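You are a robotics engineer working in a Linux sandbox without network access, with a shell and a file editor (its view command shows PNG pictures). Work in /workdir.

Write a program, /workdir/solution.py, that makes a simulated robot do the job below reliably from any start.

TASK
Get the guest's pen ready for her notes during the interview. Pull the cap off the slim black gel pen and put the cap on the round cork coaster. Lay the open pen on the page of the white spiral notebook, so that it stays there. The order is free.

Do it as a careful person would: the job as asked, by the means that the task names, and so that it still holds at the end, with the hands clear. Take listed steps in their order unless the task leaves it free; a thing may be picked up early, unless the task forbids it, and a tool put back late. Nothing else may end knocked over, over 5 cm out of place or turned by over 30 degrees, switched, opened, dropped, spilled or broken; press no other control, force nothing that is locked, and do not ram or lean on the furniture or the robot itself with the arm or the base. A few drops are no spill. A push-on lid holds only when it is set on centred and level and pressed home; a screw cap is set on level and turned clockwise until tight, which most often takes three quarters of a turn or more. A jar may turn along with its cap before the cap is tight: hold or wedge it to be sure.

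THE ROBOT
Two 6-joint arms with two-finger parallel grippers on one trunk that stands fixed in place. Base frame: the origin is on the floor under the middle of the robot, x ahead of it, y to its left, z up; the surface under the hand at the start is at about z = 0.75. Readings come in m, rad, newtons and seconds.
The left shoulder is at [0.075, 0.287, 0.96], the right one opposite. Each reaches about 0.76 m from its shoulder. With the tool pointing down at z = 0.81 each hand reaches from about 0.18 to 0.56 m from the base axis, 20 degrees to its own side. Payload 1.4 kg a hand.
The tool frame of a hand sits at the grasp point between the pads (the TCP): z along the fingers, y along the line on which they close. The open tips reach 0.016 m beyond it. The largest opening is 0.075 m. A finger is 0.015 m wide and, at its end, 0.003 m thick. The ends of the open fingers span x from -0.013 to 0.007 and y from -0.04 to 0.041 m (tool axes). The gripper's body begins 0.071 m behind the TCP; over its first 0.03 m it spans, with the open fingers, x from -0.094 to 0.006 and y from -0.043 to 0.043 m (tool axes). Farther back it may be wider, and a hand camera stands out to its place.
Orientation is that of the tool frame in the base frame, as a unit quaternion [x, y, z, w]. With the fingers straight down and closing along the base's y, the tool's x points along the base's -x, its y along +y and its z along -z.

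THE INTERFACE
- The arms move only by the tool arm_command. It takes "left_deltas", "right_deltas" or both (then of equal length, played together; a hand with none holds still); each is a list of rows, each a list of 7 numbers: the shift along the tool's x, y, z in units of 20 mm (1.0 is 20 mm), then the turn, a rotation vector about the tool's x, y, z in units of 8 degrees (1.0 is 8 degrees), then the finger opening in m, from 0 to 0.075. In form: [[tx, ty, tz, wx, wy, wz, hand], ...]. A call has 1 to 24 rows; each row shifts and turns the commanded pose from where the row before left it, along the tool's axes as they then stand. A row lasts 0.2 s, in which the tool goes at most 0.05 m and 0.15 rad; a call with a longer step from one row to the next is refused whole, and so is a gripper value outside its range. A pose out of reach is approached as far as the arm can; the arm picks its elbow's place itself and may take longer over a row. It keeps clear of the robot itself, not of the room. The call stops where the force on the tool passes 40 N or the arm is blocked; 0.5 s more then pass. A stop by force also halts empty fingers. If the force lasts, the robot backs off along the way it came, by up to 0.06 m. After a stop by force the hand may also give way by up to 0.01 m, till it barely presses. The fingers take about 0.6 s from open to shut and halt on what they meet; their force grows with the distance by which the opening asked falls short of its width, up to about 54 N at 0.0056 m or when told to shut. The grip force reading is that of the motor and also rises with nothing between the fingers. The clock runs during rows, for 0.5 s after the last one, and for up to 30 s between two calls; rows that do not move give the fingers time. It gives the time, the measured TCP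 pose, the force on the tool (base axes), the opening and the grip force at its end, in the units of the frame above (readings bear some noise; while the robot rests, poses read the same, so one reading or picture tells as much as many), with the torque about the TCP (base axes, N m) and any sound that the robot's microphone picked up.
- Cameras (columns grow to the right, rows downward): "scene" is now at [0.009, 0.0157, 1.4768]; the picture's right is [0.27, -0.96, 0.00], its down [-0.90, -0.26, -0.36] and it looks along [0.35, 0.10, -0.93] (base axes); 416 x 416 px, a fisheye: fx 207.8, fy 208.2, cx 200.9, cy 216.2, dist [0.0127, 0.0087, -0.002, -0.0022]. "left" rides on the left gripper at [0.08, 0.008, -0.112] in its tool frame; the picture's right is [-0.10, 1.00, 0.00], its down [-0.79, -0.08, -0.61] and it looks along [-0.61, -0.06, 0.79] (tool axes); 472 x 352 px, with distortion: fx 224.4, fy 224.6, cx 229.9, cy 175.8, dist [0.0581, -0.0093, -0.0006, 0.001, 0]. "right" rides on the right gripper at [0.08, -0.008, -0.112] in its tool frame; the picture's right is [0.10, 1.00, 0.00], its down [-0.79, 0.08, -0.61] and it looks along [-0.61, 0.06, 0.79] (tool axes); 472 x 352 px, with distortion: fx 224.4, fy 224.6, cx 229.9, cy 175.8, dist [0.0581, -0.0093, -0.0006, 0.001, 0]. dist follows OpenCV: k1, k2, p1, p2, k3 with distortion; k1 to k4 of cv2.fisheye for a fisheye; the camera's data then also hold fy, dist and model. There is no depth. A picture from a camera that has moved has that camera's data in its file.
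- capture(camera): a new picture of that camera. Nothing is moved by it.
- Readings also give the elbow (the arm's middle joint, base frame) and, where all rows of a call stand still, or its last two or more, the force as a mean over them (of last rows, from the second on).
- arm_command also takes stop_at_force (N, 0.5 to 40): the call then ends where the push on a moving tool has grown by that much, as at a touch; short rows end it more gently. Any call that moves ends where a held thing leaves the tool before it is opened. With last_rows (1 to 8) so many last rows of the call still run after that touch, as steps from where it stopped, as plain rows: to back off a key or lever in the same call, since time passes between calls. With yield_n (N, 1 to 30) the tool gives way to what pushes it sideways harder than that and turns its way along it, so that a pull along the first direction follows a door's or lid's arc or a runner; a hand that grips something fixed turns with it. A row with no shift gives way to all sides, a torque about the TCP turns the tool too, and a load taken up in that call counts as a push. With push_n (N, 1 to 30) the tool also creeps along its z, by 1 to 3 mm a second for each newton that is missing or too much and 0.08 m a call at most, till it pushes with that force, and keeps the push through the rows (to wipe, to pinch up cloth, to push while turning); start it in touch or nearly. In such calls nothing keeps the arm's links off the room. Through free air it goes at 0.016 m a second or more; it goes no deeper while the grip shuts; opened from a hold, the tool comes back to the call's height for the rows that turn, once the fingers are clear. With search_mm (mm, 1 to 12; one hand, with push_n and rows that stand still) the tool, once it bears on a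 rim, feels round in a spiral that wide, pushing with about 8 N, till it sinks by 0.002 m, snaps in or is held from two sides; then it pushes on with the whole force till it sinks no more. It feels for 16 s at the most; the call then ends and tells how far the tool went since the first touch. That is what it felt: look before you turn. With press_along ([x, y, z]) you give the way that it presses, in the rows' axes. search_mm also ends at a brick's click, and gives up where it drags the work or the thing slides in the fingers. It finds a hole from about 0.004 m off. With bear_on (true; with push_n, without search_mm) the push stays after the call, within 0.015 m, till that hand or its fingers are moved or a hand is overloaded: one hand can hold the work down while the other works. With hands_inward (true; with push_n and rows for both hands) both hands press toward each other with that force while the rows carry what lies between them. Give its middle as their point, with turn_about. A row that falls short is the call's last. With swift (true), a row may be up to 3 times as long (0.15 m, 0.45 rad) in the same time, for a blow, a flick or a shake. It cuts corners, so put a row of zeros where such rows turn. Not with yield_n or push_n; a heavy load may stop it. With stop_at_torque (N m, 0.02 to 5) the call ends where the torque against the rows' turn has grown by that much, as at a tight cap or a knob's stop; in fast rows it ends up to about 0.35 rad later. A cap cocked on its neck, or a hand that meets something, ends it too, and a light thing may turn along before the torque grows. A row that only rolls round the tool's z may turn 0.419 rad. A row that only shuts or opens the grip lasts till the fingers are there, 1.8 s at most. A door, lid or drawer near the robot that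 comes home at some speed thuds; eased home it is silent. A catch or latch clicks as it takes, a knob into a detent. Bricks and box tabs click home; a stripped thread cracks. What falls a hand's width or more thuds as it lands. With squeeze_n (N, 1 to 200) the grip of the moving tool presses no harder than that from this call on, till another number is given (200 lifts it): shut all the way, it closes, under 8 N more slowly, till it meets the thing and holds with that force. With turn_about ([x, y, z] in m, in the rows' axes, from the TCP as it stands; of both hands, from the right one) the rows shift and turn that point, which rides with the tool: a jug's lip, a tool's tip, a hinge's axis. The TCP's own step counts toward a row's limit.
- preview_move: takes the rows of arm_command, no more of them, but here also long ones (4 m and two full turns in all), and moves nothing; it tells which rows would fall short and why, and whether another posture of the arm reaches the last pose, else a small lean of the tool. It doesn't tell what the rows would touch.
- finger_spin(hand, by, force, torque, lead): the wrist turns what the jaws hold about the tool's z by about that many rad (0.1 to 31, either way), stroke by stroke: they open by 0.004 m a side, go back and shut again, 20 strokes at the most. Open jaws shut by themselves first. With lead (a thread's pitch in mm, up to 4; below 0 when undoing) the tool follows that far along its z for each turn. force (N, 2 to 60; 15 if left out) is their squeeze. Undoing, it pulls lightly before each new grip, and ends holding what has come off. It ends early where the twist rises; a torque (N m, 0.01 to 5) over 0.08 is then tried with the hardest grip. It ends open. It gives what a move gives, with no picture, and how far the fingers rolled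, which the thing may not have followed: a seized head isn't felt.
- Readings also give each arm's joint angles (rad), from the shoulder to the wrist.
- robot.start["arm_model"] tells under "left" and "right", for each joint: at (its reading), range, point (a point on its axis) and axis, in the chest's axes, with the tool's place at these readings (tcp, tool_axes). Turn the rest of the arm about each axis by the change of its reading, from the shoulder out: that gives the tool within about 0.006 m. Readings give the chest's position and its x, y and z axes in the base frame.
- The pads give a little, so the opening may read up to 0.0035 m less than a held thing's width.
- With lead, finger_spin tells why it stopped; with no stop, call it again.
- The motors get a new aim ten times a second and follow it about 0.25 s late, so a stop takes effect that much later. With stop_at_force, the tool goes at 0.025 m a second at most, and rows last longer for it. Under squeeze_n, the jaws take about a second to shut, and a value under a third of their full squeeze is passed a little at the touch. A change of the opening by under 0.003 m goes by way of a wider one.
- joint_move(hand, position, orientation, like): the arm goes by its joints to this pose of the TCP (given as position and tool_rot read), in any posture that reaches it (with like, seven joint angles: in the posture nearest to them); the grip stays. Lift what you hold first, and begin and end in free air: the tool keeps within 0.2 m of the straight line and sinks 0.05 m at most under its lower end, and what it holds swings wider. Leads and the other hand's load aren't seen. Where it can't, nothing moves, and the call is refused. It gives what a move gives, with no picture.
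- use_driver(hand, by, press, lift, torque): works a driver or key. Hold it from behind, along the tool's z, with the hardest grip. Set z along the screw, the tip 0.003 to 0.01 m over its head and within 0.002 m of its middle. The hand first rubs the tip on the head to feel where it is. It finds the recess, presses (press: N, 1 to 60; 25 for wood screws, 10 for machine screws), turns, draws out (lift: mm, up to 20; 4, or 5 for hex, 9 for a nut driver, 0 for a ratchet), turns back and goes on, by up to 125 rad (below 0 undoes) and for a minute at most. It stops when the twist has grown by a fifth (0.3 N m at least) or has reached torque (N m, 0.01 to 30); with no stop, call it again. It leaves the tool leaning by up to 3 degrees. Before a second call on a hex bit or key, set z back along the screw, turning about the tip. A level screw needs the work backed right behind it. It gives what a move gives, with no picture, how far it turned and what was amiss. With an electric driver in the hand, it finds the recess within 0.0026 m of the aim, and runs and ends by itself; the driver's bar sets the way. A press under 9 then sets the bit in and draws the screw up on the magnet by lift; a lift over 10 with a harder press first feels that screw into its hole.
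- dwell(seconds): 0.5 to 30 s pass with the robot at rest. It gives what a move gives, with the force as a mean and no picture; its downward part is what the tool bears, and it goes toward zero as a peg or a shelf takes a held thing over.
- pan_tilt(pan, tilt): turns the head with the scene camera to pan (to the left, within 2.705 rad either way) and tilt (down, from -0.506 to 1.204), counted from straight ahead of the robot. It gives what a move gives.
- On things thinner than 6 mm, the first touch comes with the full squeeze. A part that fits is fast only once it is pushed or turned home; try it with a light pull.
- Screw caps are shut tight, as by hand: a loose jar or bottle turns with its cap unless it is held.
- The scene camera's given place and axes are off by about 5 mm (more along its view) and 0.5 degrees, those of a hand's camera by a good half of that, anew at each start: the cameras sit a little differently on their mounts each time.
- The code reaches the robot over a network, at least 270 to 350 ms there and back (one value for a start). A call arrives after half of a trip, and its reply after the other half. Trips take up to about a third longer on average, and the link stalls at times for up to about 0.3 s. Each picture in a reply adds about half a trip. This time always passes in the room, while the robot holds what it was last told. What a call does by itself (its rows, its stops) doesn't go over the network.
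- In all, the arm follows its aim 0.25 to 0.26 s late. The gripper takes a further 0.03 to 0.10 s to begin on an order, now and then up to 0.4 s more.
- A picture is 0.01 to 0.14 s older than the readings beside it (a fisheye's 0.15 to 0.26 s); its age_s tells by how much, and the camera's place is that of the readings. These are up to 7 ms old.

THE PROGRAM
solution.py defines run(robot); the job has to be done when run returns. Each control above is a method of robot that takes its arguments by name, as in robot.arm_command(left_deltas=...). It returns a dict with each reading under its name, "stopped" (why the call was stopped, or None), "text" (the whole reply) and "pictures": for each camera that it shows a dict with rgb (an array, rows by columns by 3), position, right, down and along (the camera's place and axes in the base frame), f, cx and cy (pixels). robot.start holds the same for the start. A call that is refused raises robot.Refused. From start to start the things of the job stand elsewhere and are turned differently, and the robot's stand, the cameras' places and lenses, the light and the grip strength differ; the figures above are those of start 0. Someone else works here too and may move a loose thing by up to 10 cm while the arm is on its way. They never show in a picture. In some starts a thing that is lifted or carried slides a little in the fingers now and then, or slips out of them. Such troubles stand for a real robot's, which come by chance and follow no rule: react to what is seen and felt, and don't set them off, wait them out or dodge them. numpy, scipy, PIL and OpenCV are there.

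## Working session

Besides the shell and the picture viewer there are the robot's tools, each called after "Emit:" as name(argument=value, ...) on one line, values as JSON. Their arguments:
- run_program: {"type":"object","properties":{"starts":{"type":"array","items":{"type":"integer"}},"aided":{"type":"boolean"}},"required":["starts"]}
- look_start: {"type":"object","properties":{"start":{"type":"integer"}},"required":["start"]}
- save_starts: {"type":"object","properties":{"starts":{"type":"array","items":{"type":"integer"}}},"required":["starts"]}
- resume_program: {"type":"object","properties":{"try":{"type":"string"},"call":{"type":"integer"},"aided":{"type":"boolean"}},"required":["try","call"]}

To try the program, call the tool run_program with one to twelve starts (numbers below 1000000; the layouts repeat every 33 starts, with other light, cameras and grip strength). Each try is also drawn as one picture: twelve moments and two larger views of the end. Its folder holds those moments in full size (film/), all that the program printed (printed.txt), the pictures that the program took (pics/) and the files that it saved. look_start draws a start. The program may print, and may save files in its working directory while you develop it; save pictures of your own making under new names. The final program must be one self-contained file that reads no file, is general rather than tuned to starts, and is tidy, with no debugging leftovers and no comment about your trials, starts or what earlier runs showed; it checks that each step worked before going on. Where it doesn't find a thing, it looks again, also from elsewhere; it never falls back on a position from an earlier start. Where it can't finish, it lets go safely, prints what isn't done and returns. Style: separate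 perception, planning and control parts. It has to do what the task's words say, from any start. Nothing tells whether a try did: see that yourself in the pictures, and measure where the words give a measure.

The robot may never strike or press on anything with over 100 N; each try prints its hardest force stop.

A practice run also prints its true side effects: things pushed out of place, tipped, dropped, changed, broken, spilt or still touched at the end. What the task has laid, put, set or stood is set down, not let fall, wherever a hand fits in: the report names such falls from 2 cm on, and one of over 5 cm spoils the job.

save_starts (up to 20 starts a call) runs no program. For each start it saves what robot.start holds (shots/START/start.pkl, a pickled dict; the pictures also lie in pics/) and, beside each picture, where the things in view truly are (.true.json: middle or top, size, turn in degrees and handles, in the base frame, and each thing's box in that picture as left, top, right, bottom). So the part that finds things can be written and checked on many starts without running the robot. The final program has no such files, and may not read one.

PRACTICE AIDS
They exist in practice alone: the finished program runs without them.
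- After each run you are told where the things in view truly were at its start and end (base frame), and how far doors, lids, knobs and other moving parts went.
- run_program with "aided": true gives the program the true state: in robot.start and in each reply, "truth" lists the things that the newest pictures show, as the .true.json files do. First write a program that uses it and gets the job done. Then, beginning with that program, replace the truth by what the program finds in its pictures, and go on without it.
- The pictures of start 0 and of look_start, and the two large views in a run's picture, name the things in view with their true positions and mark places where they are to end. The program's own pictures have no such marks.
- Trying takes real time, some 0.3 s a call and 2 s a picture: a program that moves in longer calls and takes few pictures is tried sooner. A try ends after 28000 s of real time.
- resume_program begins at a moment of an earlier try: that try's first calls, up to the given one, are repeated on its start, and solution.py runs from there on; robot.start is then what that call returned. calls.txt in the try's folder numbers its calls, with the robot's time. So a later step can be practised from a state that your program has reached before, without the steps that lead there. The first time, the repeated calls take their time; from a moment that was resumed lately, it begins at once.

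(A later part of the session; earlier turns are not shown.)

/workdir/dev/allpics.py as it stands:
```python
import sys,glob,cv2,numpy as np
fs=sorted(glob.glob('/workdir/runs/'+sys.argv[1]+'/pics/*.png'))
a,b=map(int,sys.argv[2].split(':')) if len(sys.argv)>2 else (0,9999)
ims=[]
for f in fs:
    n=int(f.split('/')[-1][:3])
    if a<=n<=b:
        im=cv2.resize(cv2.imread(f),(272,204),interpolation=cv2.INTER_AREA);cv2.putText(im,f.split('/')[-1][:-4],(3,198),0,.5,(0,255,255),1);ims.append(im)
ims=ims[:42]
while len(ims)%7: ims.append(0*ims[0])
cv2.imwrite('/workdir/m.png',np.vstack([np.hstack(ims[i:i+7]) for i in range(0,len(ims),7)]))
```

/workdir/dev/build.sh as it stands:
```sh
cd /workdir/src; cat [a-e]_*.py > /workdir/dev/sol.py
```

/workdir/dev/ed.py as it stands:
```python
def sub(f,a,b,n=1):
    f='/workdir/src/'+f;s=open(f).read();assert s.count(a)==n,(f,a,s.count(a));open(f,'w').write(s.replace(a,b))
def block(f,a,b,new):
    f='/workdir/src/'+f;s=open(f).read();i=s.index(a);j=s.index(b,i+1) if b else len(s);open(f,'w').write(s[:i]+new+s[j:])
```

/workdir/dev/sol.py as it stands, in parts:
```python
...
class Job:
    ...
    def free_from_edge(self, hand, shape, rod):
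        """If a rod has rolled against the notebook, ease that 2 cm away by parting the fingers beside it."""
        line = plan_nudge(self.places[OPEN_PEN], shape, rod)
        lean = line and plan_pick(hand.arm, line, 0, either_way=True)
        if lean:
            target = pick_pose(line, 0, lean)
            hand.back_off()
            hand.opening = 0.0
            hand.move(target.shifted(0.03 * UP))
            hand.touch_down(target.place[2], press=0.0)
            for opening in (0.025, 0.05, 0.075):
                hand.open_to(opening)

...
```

View /workdir/m.png

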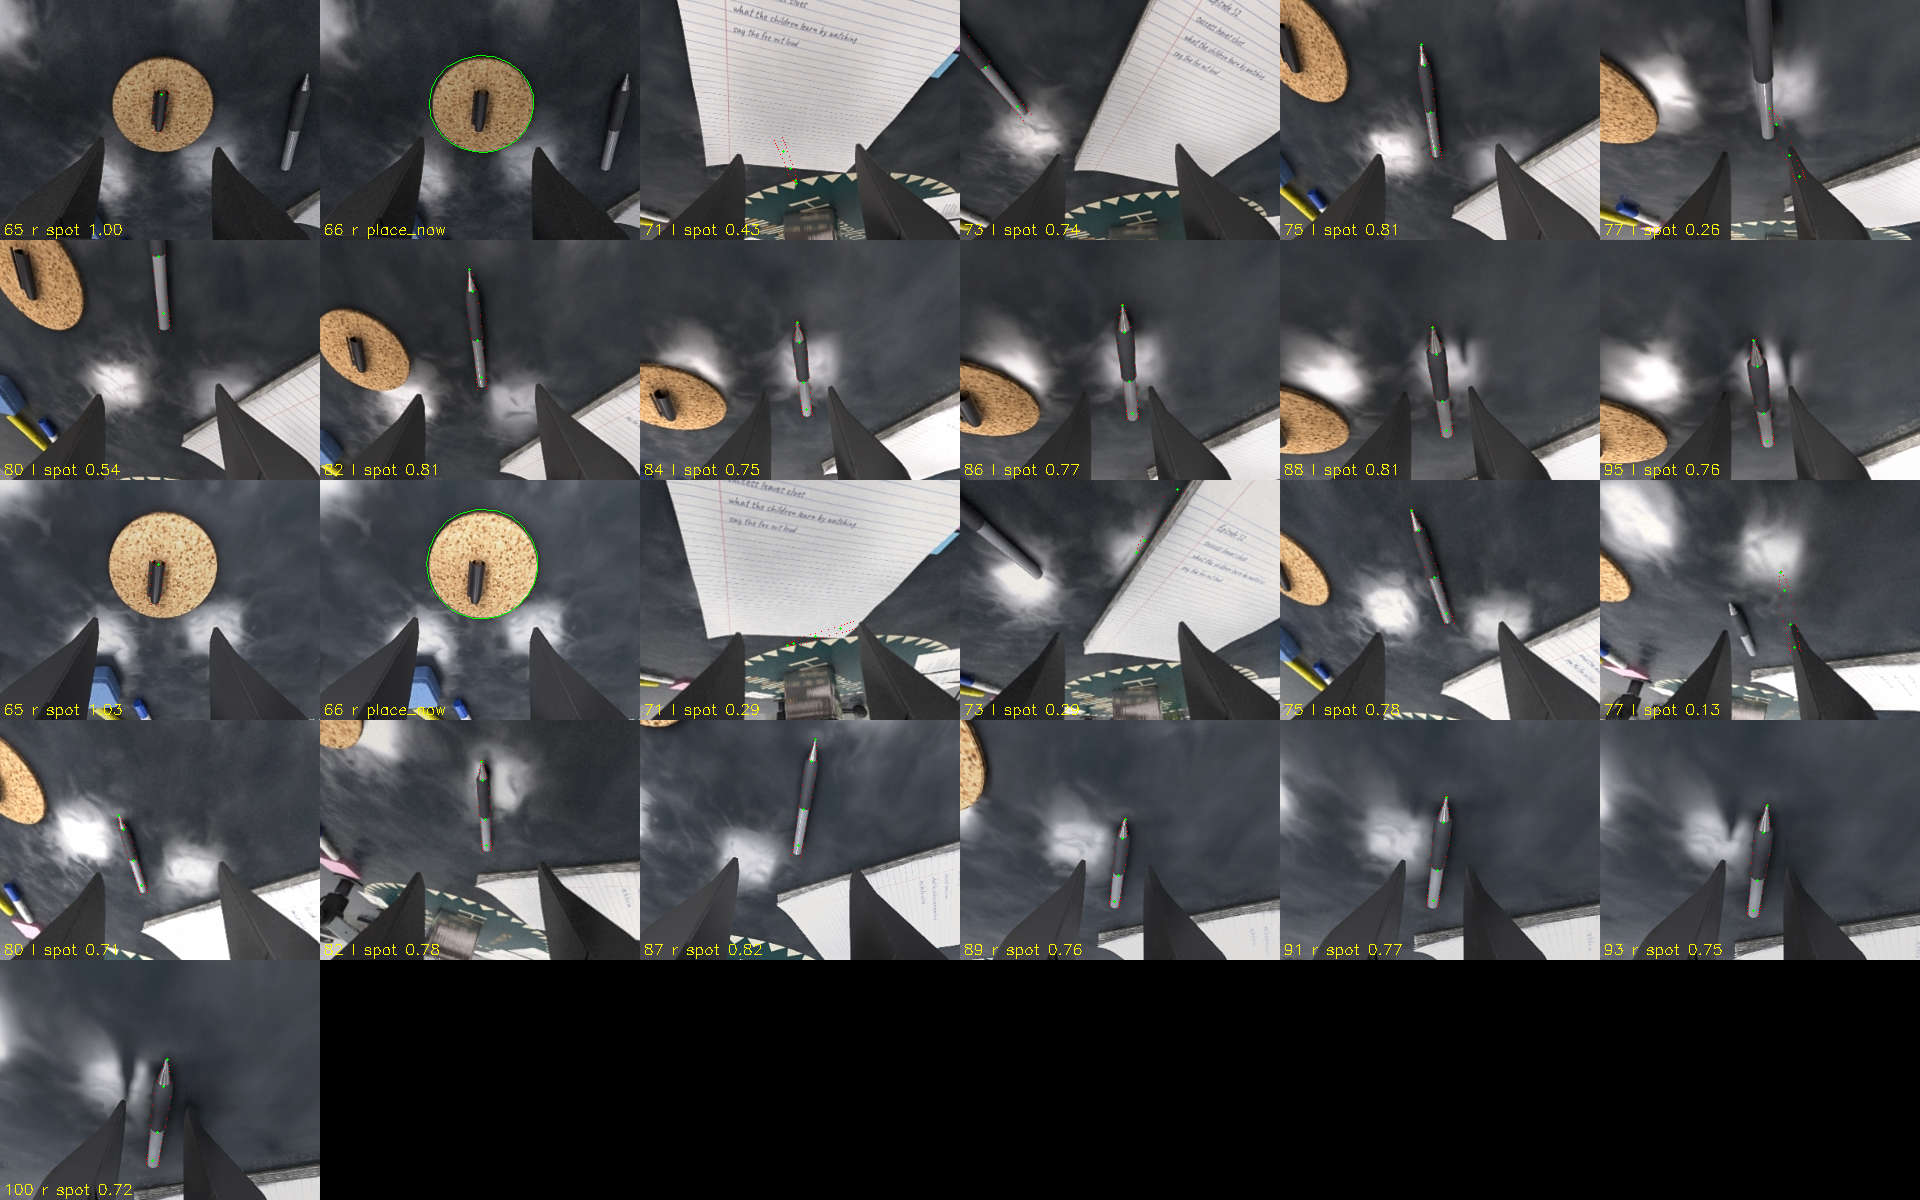

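```bash
cd /workdir/dev && python - <<'E'
from ed import *
sub('e_job.py',"(0.025, 0.05, 0.075):","(0.025, 0.05, 0.068):")
sub('e_job.py',"ease that 2 cm away by parting","ease that a little away by parting")
E
sh build.sh; awk 'length>120' sol.py; python -c "import sol"; cp sol.py ../solution.py; cp sol.py sol_v2.py
cat > endv.py <<'E'
import sys,glob,cv2,numpy as np
ims=[]
for d in sorted(glob.glob('/workdir/runs/'+sys.argv[1])):
    f=sorted(glob.glob(d+'/pics/*_scene.png'))[-1]
    im=cv2.resize(cv2.imread(f)[135:235,135:275],None,fx=2.2,fy=2.2,interpolation=cv2.INTER_CUBIC);cv2.putText(im,d.split('start')[-1],(3,212),0,.6,(0,255,255),1);ims.append(im)
while len(ims)%6: ims.append(0*ims[0])
cv2.imwrite('/workdir/m.png',np.vstack([np.hstack(ims[i:i+6]) for i in range(0,len(ims),6)]))
E
```

```text
(no output)
```

Emit:
run_program(starts=[112,113,114,115,116,117,118,119,120,121,122,123])

```text
start 112: the program ran to its end; ended at 187 s after 84 calls; force stops 0; side effects: none; picture: runs/017_start112/film.png
truly, at the start (base frame, m): gel pen middle [0.52, -0.139, 0.755], turned -120.0 degrees; coaster middle [0.559, -0.333, 0.753], turned -121.0 degrees; spiral notebook middle [0.651, 0.027, 0.761], turned 45.0 degrees; lid middle [0.29, -0.43, 0.96], turned 20.0 degrees; water bottle middle [0.29, -0.43, 0.856], turned 20.0 degrees; tall glass middle [0.36, -0.53, 0.825], turned 0.0 degrees; mug middle [0.37, -0.69, 0.797], turned -160.0 degrees; dial middle [0.52, -0.62, 0.798], turned to 0.0 degrees (shut 0.0, open 355.0); sponge middle [0.6, -0.49, 0.766]
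truly, at the end (base frame, m): gel pen middle [0.641, 0.02, 0.768], turned -119.0 degrees; coaster middle [0.561, -0.331, 0.753], turned -121.0 degrees; spiral notebook middle [0.651, 0.027, 0.761], turned 45.0 degrees; lid middle [0.29, -0.43, 0.96], turned 20.0 degrees; water bottle middle [0.29, -0.43, 0.856], turned 20.0 degrees; tall glass middle [0.36, -0.53, 0.825], turned 0.0 degrees; mug middle [0.37, -0.69, 0.797], turned -160.0 degrees; dial middle [0.52, -0.62, 0.798], turned to 0.0 degrees (shut 0.0, open 355.0); kitchen timer middle [0.52, -0.62, 0.767], turned 10.0 degrees; sponge middle [0.6, -0.49, 0.766]; pen cap middle [0.564, -0.33, 0.761], turned -116.0 degrees
truly, parts that move: dial turns from 0 (shut) to 355 (open) degrees: 0 at the start, 0 to 0 on the way, 0 at the end; guest boom forearm turns from 0 (shut) to 45 (open) degrees: -0 at the start, -0 to -0 on the way, -0 at the end; guest boom arm turns from 0 (shut) to 45 (open) degrees: -0 at the start, -0 to -0 on the way, -0 at the end; guest shock mount turns from 0 (shut) to 20 (open) degrees: -0 at the start, -0 to -0 on the way, -0 at the end; guest microphone clamp slides from -2 (shut) to 3 (open) mm: -0 at the start, -0 to -0 on the way, -0 at the end; guest pop screen turns from 0 (shut) to 150 (open) degrees: -0 at the start, -0 to -0 on the way, -0 at the end
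Done.

start 113: the program ran to its end; ended at 195 s after 91 calls; force stops 0; side effects: none; picture: runs/017_start113/film.png
truly, at the start (base frame, m): gel pen middle [0.52, -0.189, 0.755], turned -120.0 degrees; coaster middle [0.685, -0.308, 0.753], turned -135.0 degrees; spiral notebook middle [0.651, -0.023, 0.761], turned 45.0 degrees; pen cap middle [0.582, -0.226, 0.756], turned -120.0 degrees; water bottle middle [0.29, -0.48, 0.856], turned 20.0 degrees
truly, at the end (base frame, m): gel pen middle [0.614, -0.023, 0.768], turned -116.0 degrees; coaster middle [0.687, -0.311, 0.753], turned -135.0 degrees; spiral notebook middle [0.651, -0.023, 0.761], turned 45.0 degrees; lid middle [0.29, -0.48, 0.96], turned 20.0 degrees; water bottle middle [0.29, -0.48, 0.856], turned 20.0 degrees; tall glass middle [0.36, -0.58, 0.825], turned 0.0 degrees; mug middle [0.37, -0.74, 0.797], turned -160.0 degrees; dial middle [0.52, -0.67, 0.798], turned to 0.0 degrees (shut 0.0, open 355.0); kitchen timer middle [0.52, -0.67, 0.767], turned 10.0 degrees; sponge middle [0.6, -0.54, 0.766]
truly, parts that move: dial turns from 0 (shut) to 355 (open) degrees: 0 at the start, 0 to 0 on the way, 0 at the end; guest boom forearm turns from 0 (shut) to 45 (open) degrees: -0 at the start, -0 to -0 on the way, -0 at the end; guest boom arm turns from 0 (shut) to 45 (open) degrees: -0 at the start, -0 to -0 on the way, -0 at the end; guest shock mount turns from 0 (shut) to 20 (open) degrees: -0 at the start, -0 to -0 on the way, -0 at the end; guest microphone clamp slides from -2 (shut) to 3 (open) mm: -0 at the start, -0 to -0 on the way, -0 at the end; guest pop screen turns from 0 (shut) to 150 (open) degrees: -0 at the start, -0 to -0 on the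 way, -0 at the end; guest boom swivel turns from 0 (shut) to 40 (open) degrees: -0 at the start, -0 to -0 on the way, -0 at the end
Done.

start 114: the program ran to its end; ended at 366 s after 176 calls; force stops 0; side effects: none; picture: runs/017_start114/film.png
truly, at the start (base frame, m): gel pen middle [0.47, -0.189, 0.755], turned -120.0 degrees; coaster middle [0.466, -0.394, 0.753], turned 1.0 degrees; spiral notebook middle [0.601, -0.023, 0.761], turned 45.0 degrees; water bottle middle [0.24, -0.48, 0.856], turned 20.0 degrees; pen cap middle [0.532, -0.226, 0.756], turned -120.0 degrees; tall glass middle [0.31, -0.58, 0.825], turned 0.0 degrees; guest pop screen middle [0.716, 0.231, 1.06], turned to -0.0 degrees (shut 0.0, open 150.0)
truly, at the end (base frame, m): gel pen middle [0.586, -0.03, 0.768], turned -117.0 degrees; coaster middle [0.465, -0.395, 0.753], turned 1.0 degrees; spiral notebook middle [0.61, -0.005, 0.761], turned 48.0 degrees; lid middle [0.24, -0.48, 0.96], turned 20.0 degrees; water bottle middle [0.24, -0.48, 0.856], turned 20.0 degrees; tall glass middle [0.31, -0.58, 0.825], turned 0.0 degrees; pen cap middle [0.462, -0.385, 0.763], turned -118.0 degrees; dial middle [0.47, -0.67, 0.798], turned to 0.0 degrees (shut 0.0, open 355.0); mug middle [0.32, -0.74, 0.797], turned -160.0 degrees; kitchen timer middle [0.47, -0.67, 0.767], turned 10.0 degrees; sponge middle [0.55, -0.54, 0.766]; highlighter cap middle [0.634, -0.554, 0.759], turned 98.0 degrees; marker pen cap middle [0.643, -0.485, 0.759], turned 85.0 degrees
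truly, parts that move: guest pop screen turns from 0 (shut) to 150 (open) degrees: -0 at the start, -0 to -0 on the way, -0 at the end; dial turns from 0 (shut) to 355 (open) degrees: 0 at the start, 0 to 0 on the way, 0 at the end; guest boom forearm turns from 0 (shut) to 45 (open) degrees: -0 at the start, -0 to -0 on the way, -0 at the end; guest boom arm turns from 0 (shut) to 45 (open) degrees: -0 at the start, -0 to -0 on the way, -0 at the end; guest shock mount turns from 0 (shut) to 20 (open) degrees: -0 at the start, -0 to -0 on the way, -0 at the end
Setback: the right hand lost its hold.
Setback: the right hand lost its hold.
Setback: the right hand missed its grip.
Setback: the right hand missed its grip.
Done.

start 115: the program ran to its end; ended at 192 s after 87 calls; force stops 0; side effects: none; picture: runs/017_start115/film.png
truly, at the start (base frame, m): gel pen middle [0.52, -0.189, 0.755], turned -120.0 degrees; coaster middle [0.604, -0.383, 0.753], turned 75.0 degrees; spiral notebook middle [0.651, -0.023, 0.761], turned 45.0 degrees; water bottle middle [0.29, -0.48, 0.856], turned 20.0 degrees; pen cap middle [0.582, -0.226, 0.756], turned -120.0 degrees
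truly, at the end (base frame, m): gel pen middle [0.626, -0.016, 0.768], turned -115.0 degrees; coaster middle [0.602, -0.385, 0.753], turned 75.0 degrees; spiral notebook middle [0.651, -0.023, 0.761], turned 45.0 degrees; lid middle [0.29, -0.48, 0.96], turned 20.0 degrees; water bottle middle [0.29, -0.48, 0.856], turned 20.0 degrees; tall glass middle [0.36, -0.58, 0.825], turned 0.0 degrees; mug middle [0.37, -0.74, 0.797], turned -160.0 degrees; dial middle [0.52, -0.67, 0.798], turned to 0.0 degrees (shut 0.0, open 355.0); kitchen timer middle [0.52, -0.67, 0.767], turned 10.0 degrees; sponge middle [0.6, -0.54, 0.766]; pen cap middle [0.601, -0.384, 0.761], turned -116.0 degrees
truly, parts that move: dial turns from 0 (shut) to 355 (open) degrees: 0 at the start, 0 to 0 on the way, 0 at the end; guest boom forearm turns from 0 (shut) to 45 (open) degrees: -0 at the start, -0 to -0 on the way, -0 at the end; guest boom arm turns from 0 (shut) to 45 (open) degrees: -0 at the start, -0 to -0 on the way, -0 at the end; guest shock mount turns from 0 (shut) to 20 (open) degrees: -0 at the start, -0 to -0 on the way, -0 at the end; guest microphone clamp slides from -2 (shut) to 3 (open) mm: -0 at the start, -0 to -0 on the way, -0 at the end; guest pop screen turns from 0 (shut) to 150 (open) degrees: -0 at the start, -0 to -0 on the way, -0 at the end
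Done.

start 116: the program ran to its end; ended at 193 s after 84 calls; force stops 0; side effects: none; picture: runs/017_start116/film.png
truly, at the start (base frame, m): gel pen middle [0.47, -0.139, 0.755], turned -120.0 degrees; coaster middle [0.621, -0.334, 0.753], turned -112.0 degrees; spiral notebook middle [0.601, 0.027, 0.761], turned 45.0 degrees; water bottle middle [0.24, -0.43, 0.856], turned 20.0 degrees; pen cap middle [0.532, -0.176, 0.756], turned -120.0 degrees; tall glass middle [0.31, -0.53, 0.825], turned 0.0 degrees; sponge middle [0.55, -0.49, 0.766]; marker pen cap middle [0.643, -0.435, 0.759], turned 85.0 degrees
truly, at the end (base frame, m): gel pen middle [0.595, 0.028, 0.768], turned 69.0 degrees; coaster middle [0.621, -0.334, 0.753], turned -112.0 degrees; spiral notebook middle [0.601, 0.027, 0.761], turned 45.0 degrees; lid middle [0.24, -0.43, 0.96], turned 20.0 degrees; water bottle middle [0.24, -0.43, 0.856], turned 20.0 degrees; tall glass middle [0.31, -0.53, 0.825], turned 0.0 degrees; mug middle [0.32, -0.69, 0.797], turned -160.0 degrees; dial middle [0.47, -0.62, 0.798], turned to 0.0 degrees (shut 0.0, open 355.0); kitchen timer middle [0.47, -0.62, 0.767], turned 10.0 degrees; sponge middle [0.55, -0.49, 0.766]; highlighter cap middle [0.634, -0.504, 0.759], turned 98.0 degrees; marker pen cap middle [0.643, -0.435, 0.759], turned 85.0 degrees
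truly, parts that move: dial turns from 0 (shut) to 355 (open) degrees: 0 at the start, 0 to 0 on the way, 0 at the end; guest pop screen turns from 0 (shut) to 150 (open) degrees: -0 at the start, -0 to -0 on the way, -0 at the end; guest boom forearm turns from 0 (shut) to 45 (open) degrees: -0 at the start, -0 to -0 on the way, -0 at the end; guest boom arm turns from 0 (shut) to 45 (open) degrees: -0 at the start, -0 to -0 on the way, -0 at the end; guest shock mount turns from 0 (shut) to 20 (open) degrees: -0 at the start, -0 to -0 on the way, -0 at the end; guest microphone clamp slides from -2 (shut) to 3 (open) mm: -0 at the start, -0 to -0 on the way, -0 at the end
Done.

start 117: the program ran to its end; ended at 230 s after 108 calls; force stops 0; side effects: none; picture: runs/017_start117/film.png
truly, at the start (base frame, m): gel pen middle [0.47, -0.189, 0.755], turned -120.0 degrees; coaster middle [0.392, -0.38, 0.753], turned -35.0 degrees; spiral notebook middle [0.601, -0.023, 0.761], turned 45.0 degrees; water bottle middle [0.24, -0.48, 0.856], turned 20.0 degrees; pen cap middle [0.532, -0.226, 0.756], turned -120.0 degrees; tall glass middle [0.31, -0.58, 0.825], turned 0.0 degrees; sponge middle [0.55, -0.54, 0.766]; guest pop screen middle [0.716, 0.231, 1.06], turned to -0.0 degrees (shut 0.0, open 150.0)
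truly, at the end (base frame, m): gel pen middle [0.598, -0.018, 0.768], turned 67.0 degrees; coaster middle [0.392, -0.382, 0.753], turned -35.0 degrees; spiral notebook middle [0.601, -0.023, 0.761], turned 45.0 degrees; lid middle [0.24, -0.48, 0.96], turned 20.0 degrees; water bottle middle [0.24, -0.48, 0.856], turned 20.0 degrees; tall glass middle [0.31, -0.58, 0.825], turned 0.0 degrees; pen cap middle [0.396, -0.389, 0.761], turned 64.0 degrees; dial middle [0.47, -0.67, 0.798], turned to 0.0 degrees (shut 0.0, open 355.0); mug middle [0.32, -0.74, 0.797], turned -160.0 degrees; kitchen timer middle [0.47, -0.67, 0.767], turned 10.0 degrees; sponge middle [0.55, -0.54, 0.766]; highlighter cap middle [0.634, -0.554, 0.759], turned 98.0 degrees; marker pen cap middle [0.643, -0.485, 0.759], turned 85.0 degrees
truly, parts that move: guest pop screen turns from 0 (shut) to 150 (open) degrees: -0 at the start, -0 to -0 on the way, -0 at the end; dial turns from 0 (shut) to 355 (open) degrees: 0 at the start, 0 to 0 on the way, 0 at the end; guest boom forearm turns from 0 (shut) to 45 (open) degrees: -0 at the start, -0 to -0 on the way, -0 at the end; guest boom arm turns from 0 (shut) to 45 (open) degrees: -0 at the start, -0 to -0 on the way, -0 at the end; guest shock mount turns from 0 (shut) to 20 (open) degrees: -0 at the start, -0 to -0 on the way, -0 at the end; guest microphone clamp slides from -2 (shut) to 3 (open) mm: -0 at the start, -0 to -0 on the way, -0 at the end
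Setback: the right hand lost its hold.
Done.

start 118: the program ran to its end; ended at 230 s after 108 calls; force stops 0; side effects: none; picture: runs/017_start118/film.png
truly, at the start (base frame, m): gel pen middle [0.47, -0.189, 0.755], turned -120.0 degrees; coaster middle [0.536, -0.403, 0.753], turned 16.0 degrees; spiral notebook middle [0.601, -0.023, 0.761], turned 45.0 degrees; water bottle middle [0.24, -0.48, 0.856], turned 20.0 degrees; pen cap middle [0.532, -0.226, 0.756], turned -120.0 degrees; tall glass middle [0.31, -0.58, 0.825], turned 0.0 degrees
truly, at the end (base frame, m): gel pen middle [0.597, -0.017, 0.768], turned 64.0 degrees; coaster middle [0.537, -0.403, 0.753], turned 16.0 degrees; spiral notebook middle [0.601, -0.023, 0.761], turned 45.0 degrees; lid middle [0.24, -0.48, 0.96], turned 20.0 degrees; water bottle middle [0.24, -0.48, 0.856], turned 20.0 degrees; tall glass middle [0.31, -0.58, 0.825], turned 0.0 degrees; mug middle [0.32, -0.74, 0.797], turned -160.0 degrees; dial middle [0.47, -0.67, 0.798], turned to 0.0 degrees (shut 0.0, open 355.0); kitchen timer middle [0.47, -0.67, 0.767], turned 10.0 degrees; sponge middle [0.55, -0.54, 0.766]; pen cap middle [0.537, -0.387, 0.761], turned 68.0 degrees; highlighter cap middle [0.634, -0.554, 0.759], turned 98.0 degrees; marker pen cap middle [0.643, -0.485, 0.759], turned 85.0 degrees
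truly, parts that move: dial turns from 0 (shut) to 355 (open) degrees: 0 at the start, 0 to 0 on the way, 0 at the end; guest boom forearm turns from 0 (shut) to 45 (open) degrees: -0 at the start, -0 to -0 on the way, -0 at the end; guest boom arm turns from 0 (shut) to 45 (open) degrees: -0 at the start, -0 to -0 on the way, -0 at the end; guest pop screen turns from 0 (shut) to 150 (open) degrees: -0 at the start, -0 to -0 on the way, -0 at the end; guest shock mount turns from 0 (shut) to 20 (open) degrees: -0 at the start, -0 to -0 on the way, -0 at the end; guest microphone clamp slides from -2 (shut) to 3 (open) mm: -0 at the start, -0 to -0 on the way, -0 at the end
Setback: the right hand lost its hold.
Done.

start 119: the program ran to its end; ended at 189 s after 82 calls; force stops 0; side effects: none; picture: runs/017_start119/film.png
truly, at the start (base frame, m): gel pen middle [0.47, -0.189, 0.755], turned -120.0 degrees; coaster middle [0.57, -0.348, 0.753], turned -172.0 degrees; spiral notebook middle [0.601, -0.023, 0.761], turned 45.0 degrees; lid middle [0.24, -0.48, 0.96], turned 20.0 degrees; water bottle middle [0.24, -0.48, 0.856], turned 20.0 degrees; pen cap middle [0.532, -0.226, 0.756], turned -120.0 degrees; tall glass middle [0.31, -0.58, 0.825], turned 0.0 degrees; sponge middle [0.55, -0.54, 0.766]
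truly, at the end (base frame, m): gel pen middle [0.602, -0.026, 0.768], turned -125.0 degrees; coaster middle [0.57, -0.348, 0.753], turned -172.0 degrees; spiral notebook middle [0.601, -0.023, 0.761], turned 45.0 degrees; lid middle [0.24, -0.48, 0.96], turned 20.0 degrees; water bottle middle [0.24, -0.48, 0.856], turned 20.0 degrees; tall glass middle [0.31, -0.58, 0.825], turned 0.0 degrees; dial middle [0.47, -0.67, 0.798], turned to 0.0 degrees (shut 0.0, open 355.0); mug middle [0.32, -0.74, 0.797], turned -160.0 degrees; kitchen timer middle [0.47, -0.67, 0.767], turned 10.0 degrees; sponge middle [0.55, -0.54, 0.766]; pen cap middle [0.573, -0.333, 0.762], turned -115.0 degrees; highlighter cap middle [0.634, -0.554, 0.759], turned 98.0 degrees; marker pen cap middle [0.643, -0.485, 0.759], turned 85.0 degrees
truly, parts that move: dial turns from 0 (shut) to 355 (open) degrees: 0 at the start, 0 to 0 on the way, 0 at the end; guest boom forearm turns from 0 (shut) to 45 (open) degrees: -0 at the start, -0 to -0 on the way, -0 at the end; guest boom arm turns from 0 (shut) to 45 (open) degrees: -0 at the start, -0 to -0 on the way, -0 at the end; guest pop screen turns from 0 (shut) to 150 (open) degrees: -0 at the start, -0 to -0 on the way, -0 at the end; guest shock mount turns from 0 (shut) to 20 (open) degrees: -0 at the start, -0 to -0 on the way, -0 at the end
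Done.

start 120: the program ran to its end; ended at 187 s after 81 calls; force stops 0; side effects: none; picture: runs/017_start120/film.png
truly, at the start (base frame, m): gel pen middle [0.57, -0.189, 0.755], turned -120.0 degrees; coaster middle [0.678, -0.39, 0.753], turned 7.0 degrees; spiral notebook middle [0.701, -0.023, 0.761], turned 45.0 degrees; lid middle [0.34, -0.48, 0.96], turned 20.0 degrees; water bottle middle [0.34, -0.48, 0.856], turned 20.0 degrees; tall glass middle [0.41, -0.58, 0.825], turned 0.0 degrees; mug middle [0.42, -0.74, 0.797], turned -160.0 degrees; dial middle [0.57, -0.67, 0.798], turned to 0.0 degrees (shut 0.0, open 355.0); kitchen timer middle [0.57, -0.67, 0.767], turned 10.0 degrees
truly, at the end (base frame, m): gel pen middle [0.627, -0.002, 0.768], turned -98.0 degrees; coaster middle [0.68, -0.39, 0.753], turned 6.0 degrees; spiral notebook middle [0.701, -0.023, 0.761], turned 45.0 degrees; lid middle [0.34, -0.48, 0.96], turned 20.0 degrees; water bottle middle [0.34, -0.48, 0.856], turned 20.0 degrees; tall glass middle [0.41, -0.58, 0.825], turned 0.0 degrees; mug middle [0.42, -0.74, 0.797], turned -160.0 degrees; dial middle [0.57, -0.67, 0.798], turned to 0.0 degrees (shut 0.0, open 355.0); kitchen timer middle [0.57, -0.67, 0.767], turned 10.0 degrees
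truly, parts that move: dial turns from 0 (shut) to 355 (open) degrees: 0 at the start, 0 to 0 on the way, 0 at the end; guest boom forearm turns from 0 (shut) to 45 (open) degrees: -0 at the start, -0 to -0 on the way, -0 at the end; guest boom arm turns from 0 (shut) to 45 (open) degrees: -0 at the start, -0 to -0 on the way, -0 at the end; guest shock mount turns from 0 (shut) to 20 (open) degrees: -0 at the start, -0 to -0 on the way, -0 at the end; guest microphone clamp slides from -2 (shut) to 3 (open) mm: -0 at the start, -0 to -0 on the way, -0 at the end; guest pop screen turns from 0 (shut) to 150 (open) degrees: -0 at the start, -0 to -0 on the way, -0 at the end
Done.

start 121: the program ran to its end; ended at 190 s after 83 calls; force stops 0; side effects: none; picture: runs/017_start121/film.png
truly, at the start (base frame, m): gel pen middle [0.52, -0.139, 0.755], turned -120.0 degrees; coaster middle [0.519, -0.319, 0.753], turned 40.0 degrees; spiral notebook middle [0.651, 0.027, 0.761], turned 45.0 degrees; lid middle [0.29, -0.43, 0.96], turned 20.0 degrees; tall glass middle [0.36, -0.53, 0.825], turned 0.0 degrees; water bottle middle [0.29, -0.43, 0.856], turned 20.0 degrees; mug middle [0.37, -0.69, 0.797], turned -160.0 degrees; dial middle [0.52, -0.62, 0.798], turned to 0.0 degrees (shut 0.0, open 355.0); kitchen timer middle [0.52, -0.62, 0.767], turned 10.0 degrees; sponge middle [0.6, -0.49, 0.766]; highlighter cap middle [0.684, -0.504, 0.759], turned 98.0 degrees; pen cap middle [0.582, -0.176, 0.756], turned -120.0 degrees; marker pen cap middle [0.693, -0.435, 0.759], turned 85.0 degrees
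truly, at the end (base frame, m): gel pen middle [0.631, 0.043, 0.768], turned -117.0 degrees; coaster middle [0.52, -0.319, 0.753], turned 41.0 degrees; spiral notebook middle [0.651, 0.027, 0.761], turned 45.0 degrees; lid middle [0.29, -0.43, 0.96], turned 20.0 degrees; water bottle middle [0.29, -0.43, 0.856], turned 20.0 degrees; tall glass middle [0.36, -0.53, 0.825], turned 0.0 degrees; mug middle [0.37, -0.69, 0.797], turned -160.0 degrees; dial middle [0.52, -0.62, 0.798], turned to 0.0 degrees (shut 0.0, open 355.0); kitchen timer middle [0.52, -0.62, 0.767], turned 10.0 degrees; pen cap middle [0.52, -0.323, 0.762], turned -116.0 degrees; sponge middle [0.6, -0.49, 0.766]
truly, parts that move: dial turns from 0 (shut) to 355 (open) degrees: 0 at the start, 0 to 0 on the way, 0 at the end; guest boom forearm turns from 0 (shut) to 45 (open) degrees: -0 at the start, -0 to -0 on the way, -0 at the end; guest boom arm turns from 0 (shut) to 45 (open) degrees: -0 at the start, -0 to -0 on the way, -0 at the end; guest shock mount turns from 0 (shut) to 20 (open) degrees: -0 at the start, -0 to -0 on the way, -0 at the end; guest microphone clamp slides from -2 (shut) to 3 (open) mm: -0 at the start, -0 to -0 on the way, -0 at the end; guest pop screen turns from 0 (shut) to 150 (open) degrees: -0 at the start, -0 to -0 on the way, -0 at the end
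Done.

start 122: the program ran to its end; ended at 189 s after 83 calls; force stops 0; side effects: none; picture: runs/017_start122/film.png
truly, at the start (base frame, m): gel pen middle [0.52, -0.139, 0.755], turned -120.0 degrees; coaster middle [0.527, -0.284, 0.753], turned 126.0 degrees; spiral notebook middle [0.651, 0.027, 0.761], turned 45.0 degrees; lid middle [0.29, -0.43, 0.96], turned 20.0 degrees; water bottle middle [0.29, -0.43, 0.856], turned 20.0 degrees; pen cap middle [0.582, -0.176, 0.756], turned -120.0 degrees; tall glass middle [0.36, -0.53, 0.825], turned 0.0 degrees; guest pop screen middle [0.766, 0.281, 1.06], turned to -0.0 degrees (shut 0.0, open 150.0)
truly, at the end (base frame, m): gel pen middle [0.638, 0.036, 0.768], turned -118.0 degrees; coaster middle [0.528, -0.284, 0.753], turned 126.0 degrees; spiral notebook middle [0.651, 0.027, 0.761], turned 45.0 degrees; lid middle [0.29, -0.43, 0.96], turned 20.0 degrees; water bottle middle [0.29, -0.43, 0.856], turned 20.0 degrees; tall glass middle [0.36, -0.53, 0.825], turned 0.0 degrees; mug middle [0.37, -0.69, 0.797], turned -160.0 degrees; dial middle [0.52, -0.62, 0.798], turned to 0.0 degrees (shut 0.0, open 355.0); kitchen timer middle [0.52, -0.62, 0.767], turned 10.0 degrees; sponge middle [0.6, -0.49, 0.766]; pen cap middle [0.536, -0.279, 0.762], turned -112.0 degrees
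truly, parts that move: guest pop screen turns from 0 (shut) to 150 (open) degrees: -0 at the start, -0 to -0 on the way, -0 at the end; dial turns from 0 (shut) to 355 (open) degrees: 0 at the start, 0 to 0 on the way, 0 at the end; guest boom forearm turns from 0 (shut) to 45 (open) degrees: -0 at the start, -0 to -0 on the way, -0 at the end; guest boom arm turns from 0 (shut) to 45 (open) degrees: -0 at the start, -0 to -0 on the way, -0 at the end; guest shock mount turns from 0 (shut) to 20 (open) degrees: -0 at the start, -0 to -0 on the way, -0 at the end; guest microphone clamp slides from -2 (shut) to 3 (open) mm: -0 at the start, -0 to -0 on the way, -0 at the end
Done.

start 123: the program ran to its end; ended at 188 s after 85 calls; force stops 0; side effects: none; picture: runs/017_start123/film.png
truly, at the start (base frame, m): gel pen middle [0.52, -0.189, 0.755], turned -120.0 degrees; coaster middle [0.635, -0.353, 0.753], turned 84.0 degrees; spiral notebook middle [0.651, -0.023, 0.761], turned 45.0 degrees; lid middle [0.29, -0.48, 0.96], turned 20.0 degrees; water bottle middle [0.29, -0.48, 0.856], turned 20.0 degrees; pen cap middle [0.582, -0.226, 0.756], turned -120.0 degrees; tall glass middle [0.36, -0.58, 0.825], turned 0.0 degrees
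truly, at the end (base frame, m): gel pen middle [0.625, 0.018, 0.768], turned -120.0 degrees; coaster middle [0.637, -0.353, 0.753], turned 84.0 degrees; spiral notebook middle [0.651, -0.023, 0.761], turned 45.0 degrees; lid middle [0.29, -0.48, 0.96], turned 20.0 degrees; water bottle middle [0.29, -0.48, 0.856], turned 20.0 degrees; tall glass middle [0.36, -0.58, 0.825], turned 0.0 degrees; mug middle [0.37, -0.74, 0.797], turned -160.0 degrees; dial middle [0.52, -0.67, 0.798], turned to 0.0 degrees (shut 0.0, open 355.0); kitchen timer middle [0.52, -0.67, 0.767], turned 10.0 degrees; sponge middle [0.6, -0.54, 0.766]
truly, parts that move: dial turns from 0 (shut) to 355 (open) degrees: 0 at the start, 0 to 0 on the way, 0 at the end; guest boom forearm turns from 0 (shut) to 45 (open) degrees: -0 at the start, -0 to -0 on the way, -0 at the end; guest boom arm turns from 0 (shut) to 45 (open) degrees: -0 at the start, -0 to -0 on the way, -0 at the end; guest shock mount turns from 0 (shut) to 20 (open) degrees: -0 at the start, -0 to -0 on the way, -0 at the end; guest microphone clamp slides from -2 (shut) to 3 (open) mm: -0 at the start, -0 to -0 on the way, -0 at the end; guest pop screen turns from 0 (shut) to 150 (open) degrees: -0 at the start, -0 to -0 on the way, -0 at the end
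Done.
```

```bash
cd /workdir && python dev/endv.py '01[57]_*' && cp m.png m2.png && python dev/allpics.py 017_start114 10:400
```

```text
(no output)
```

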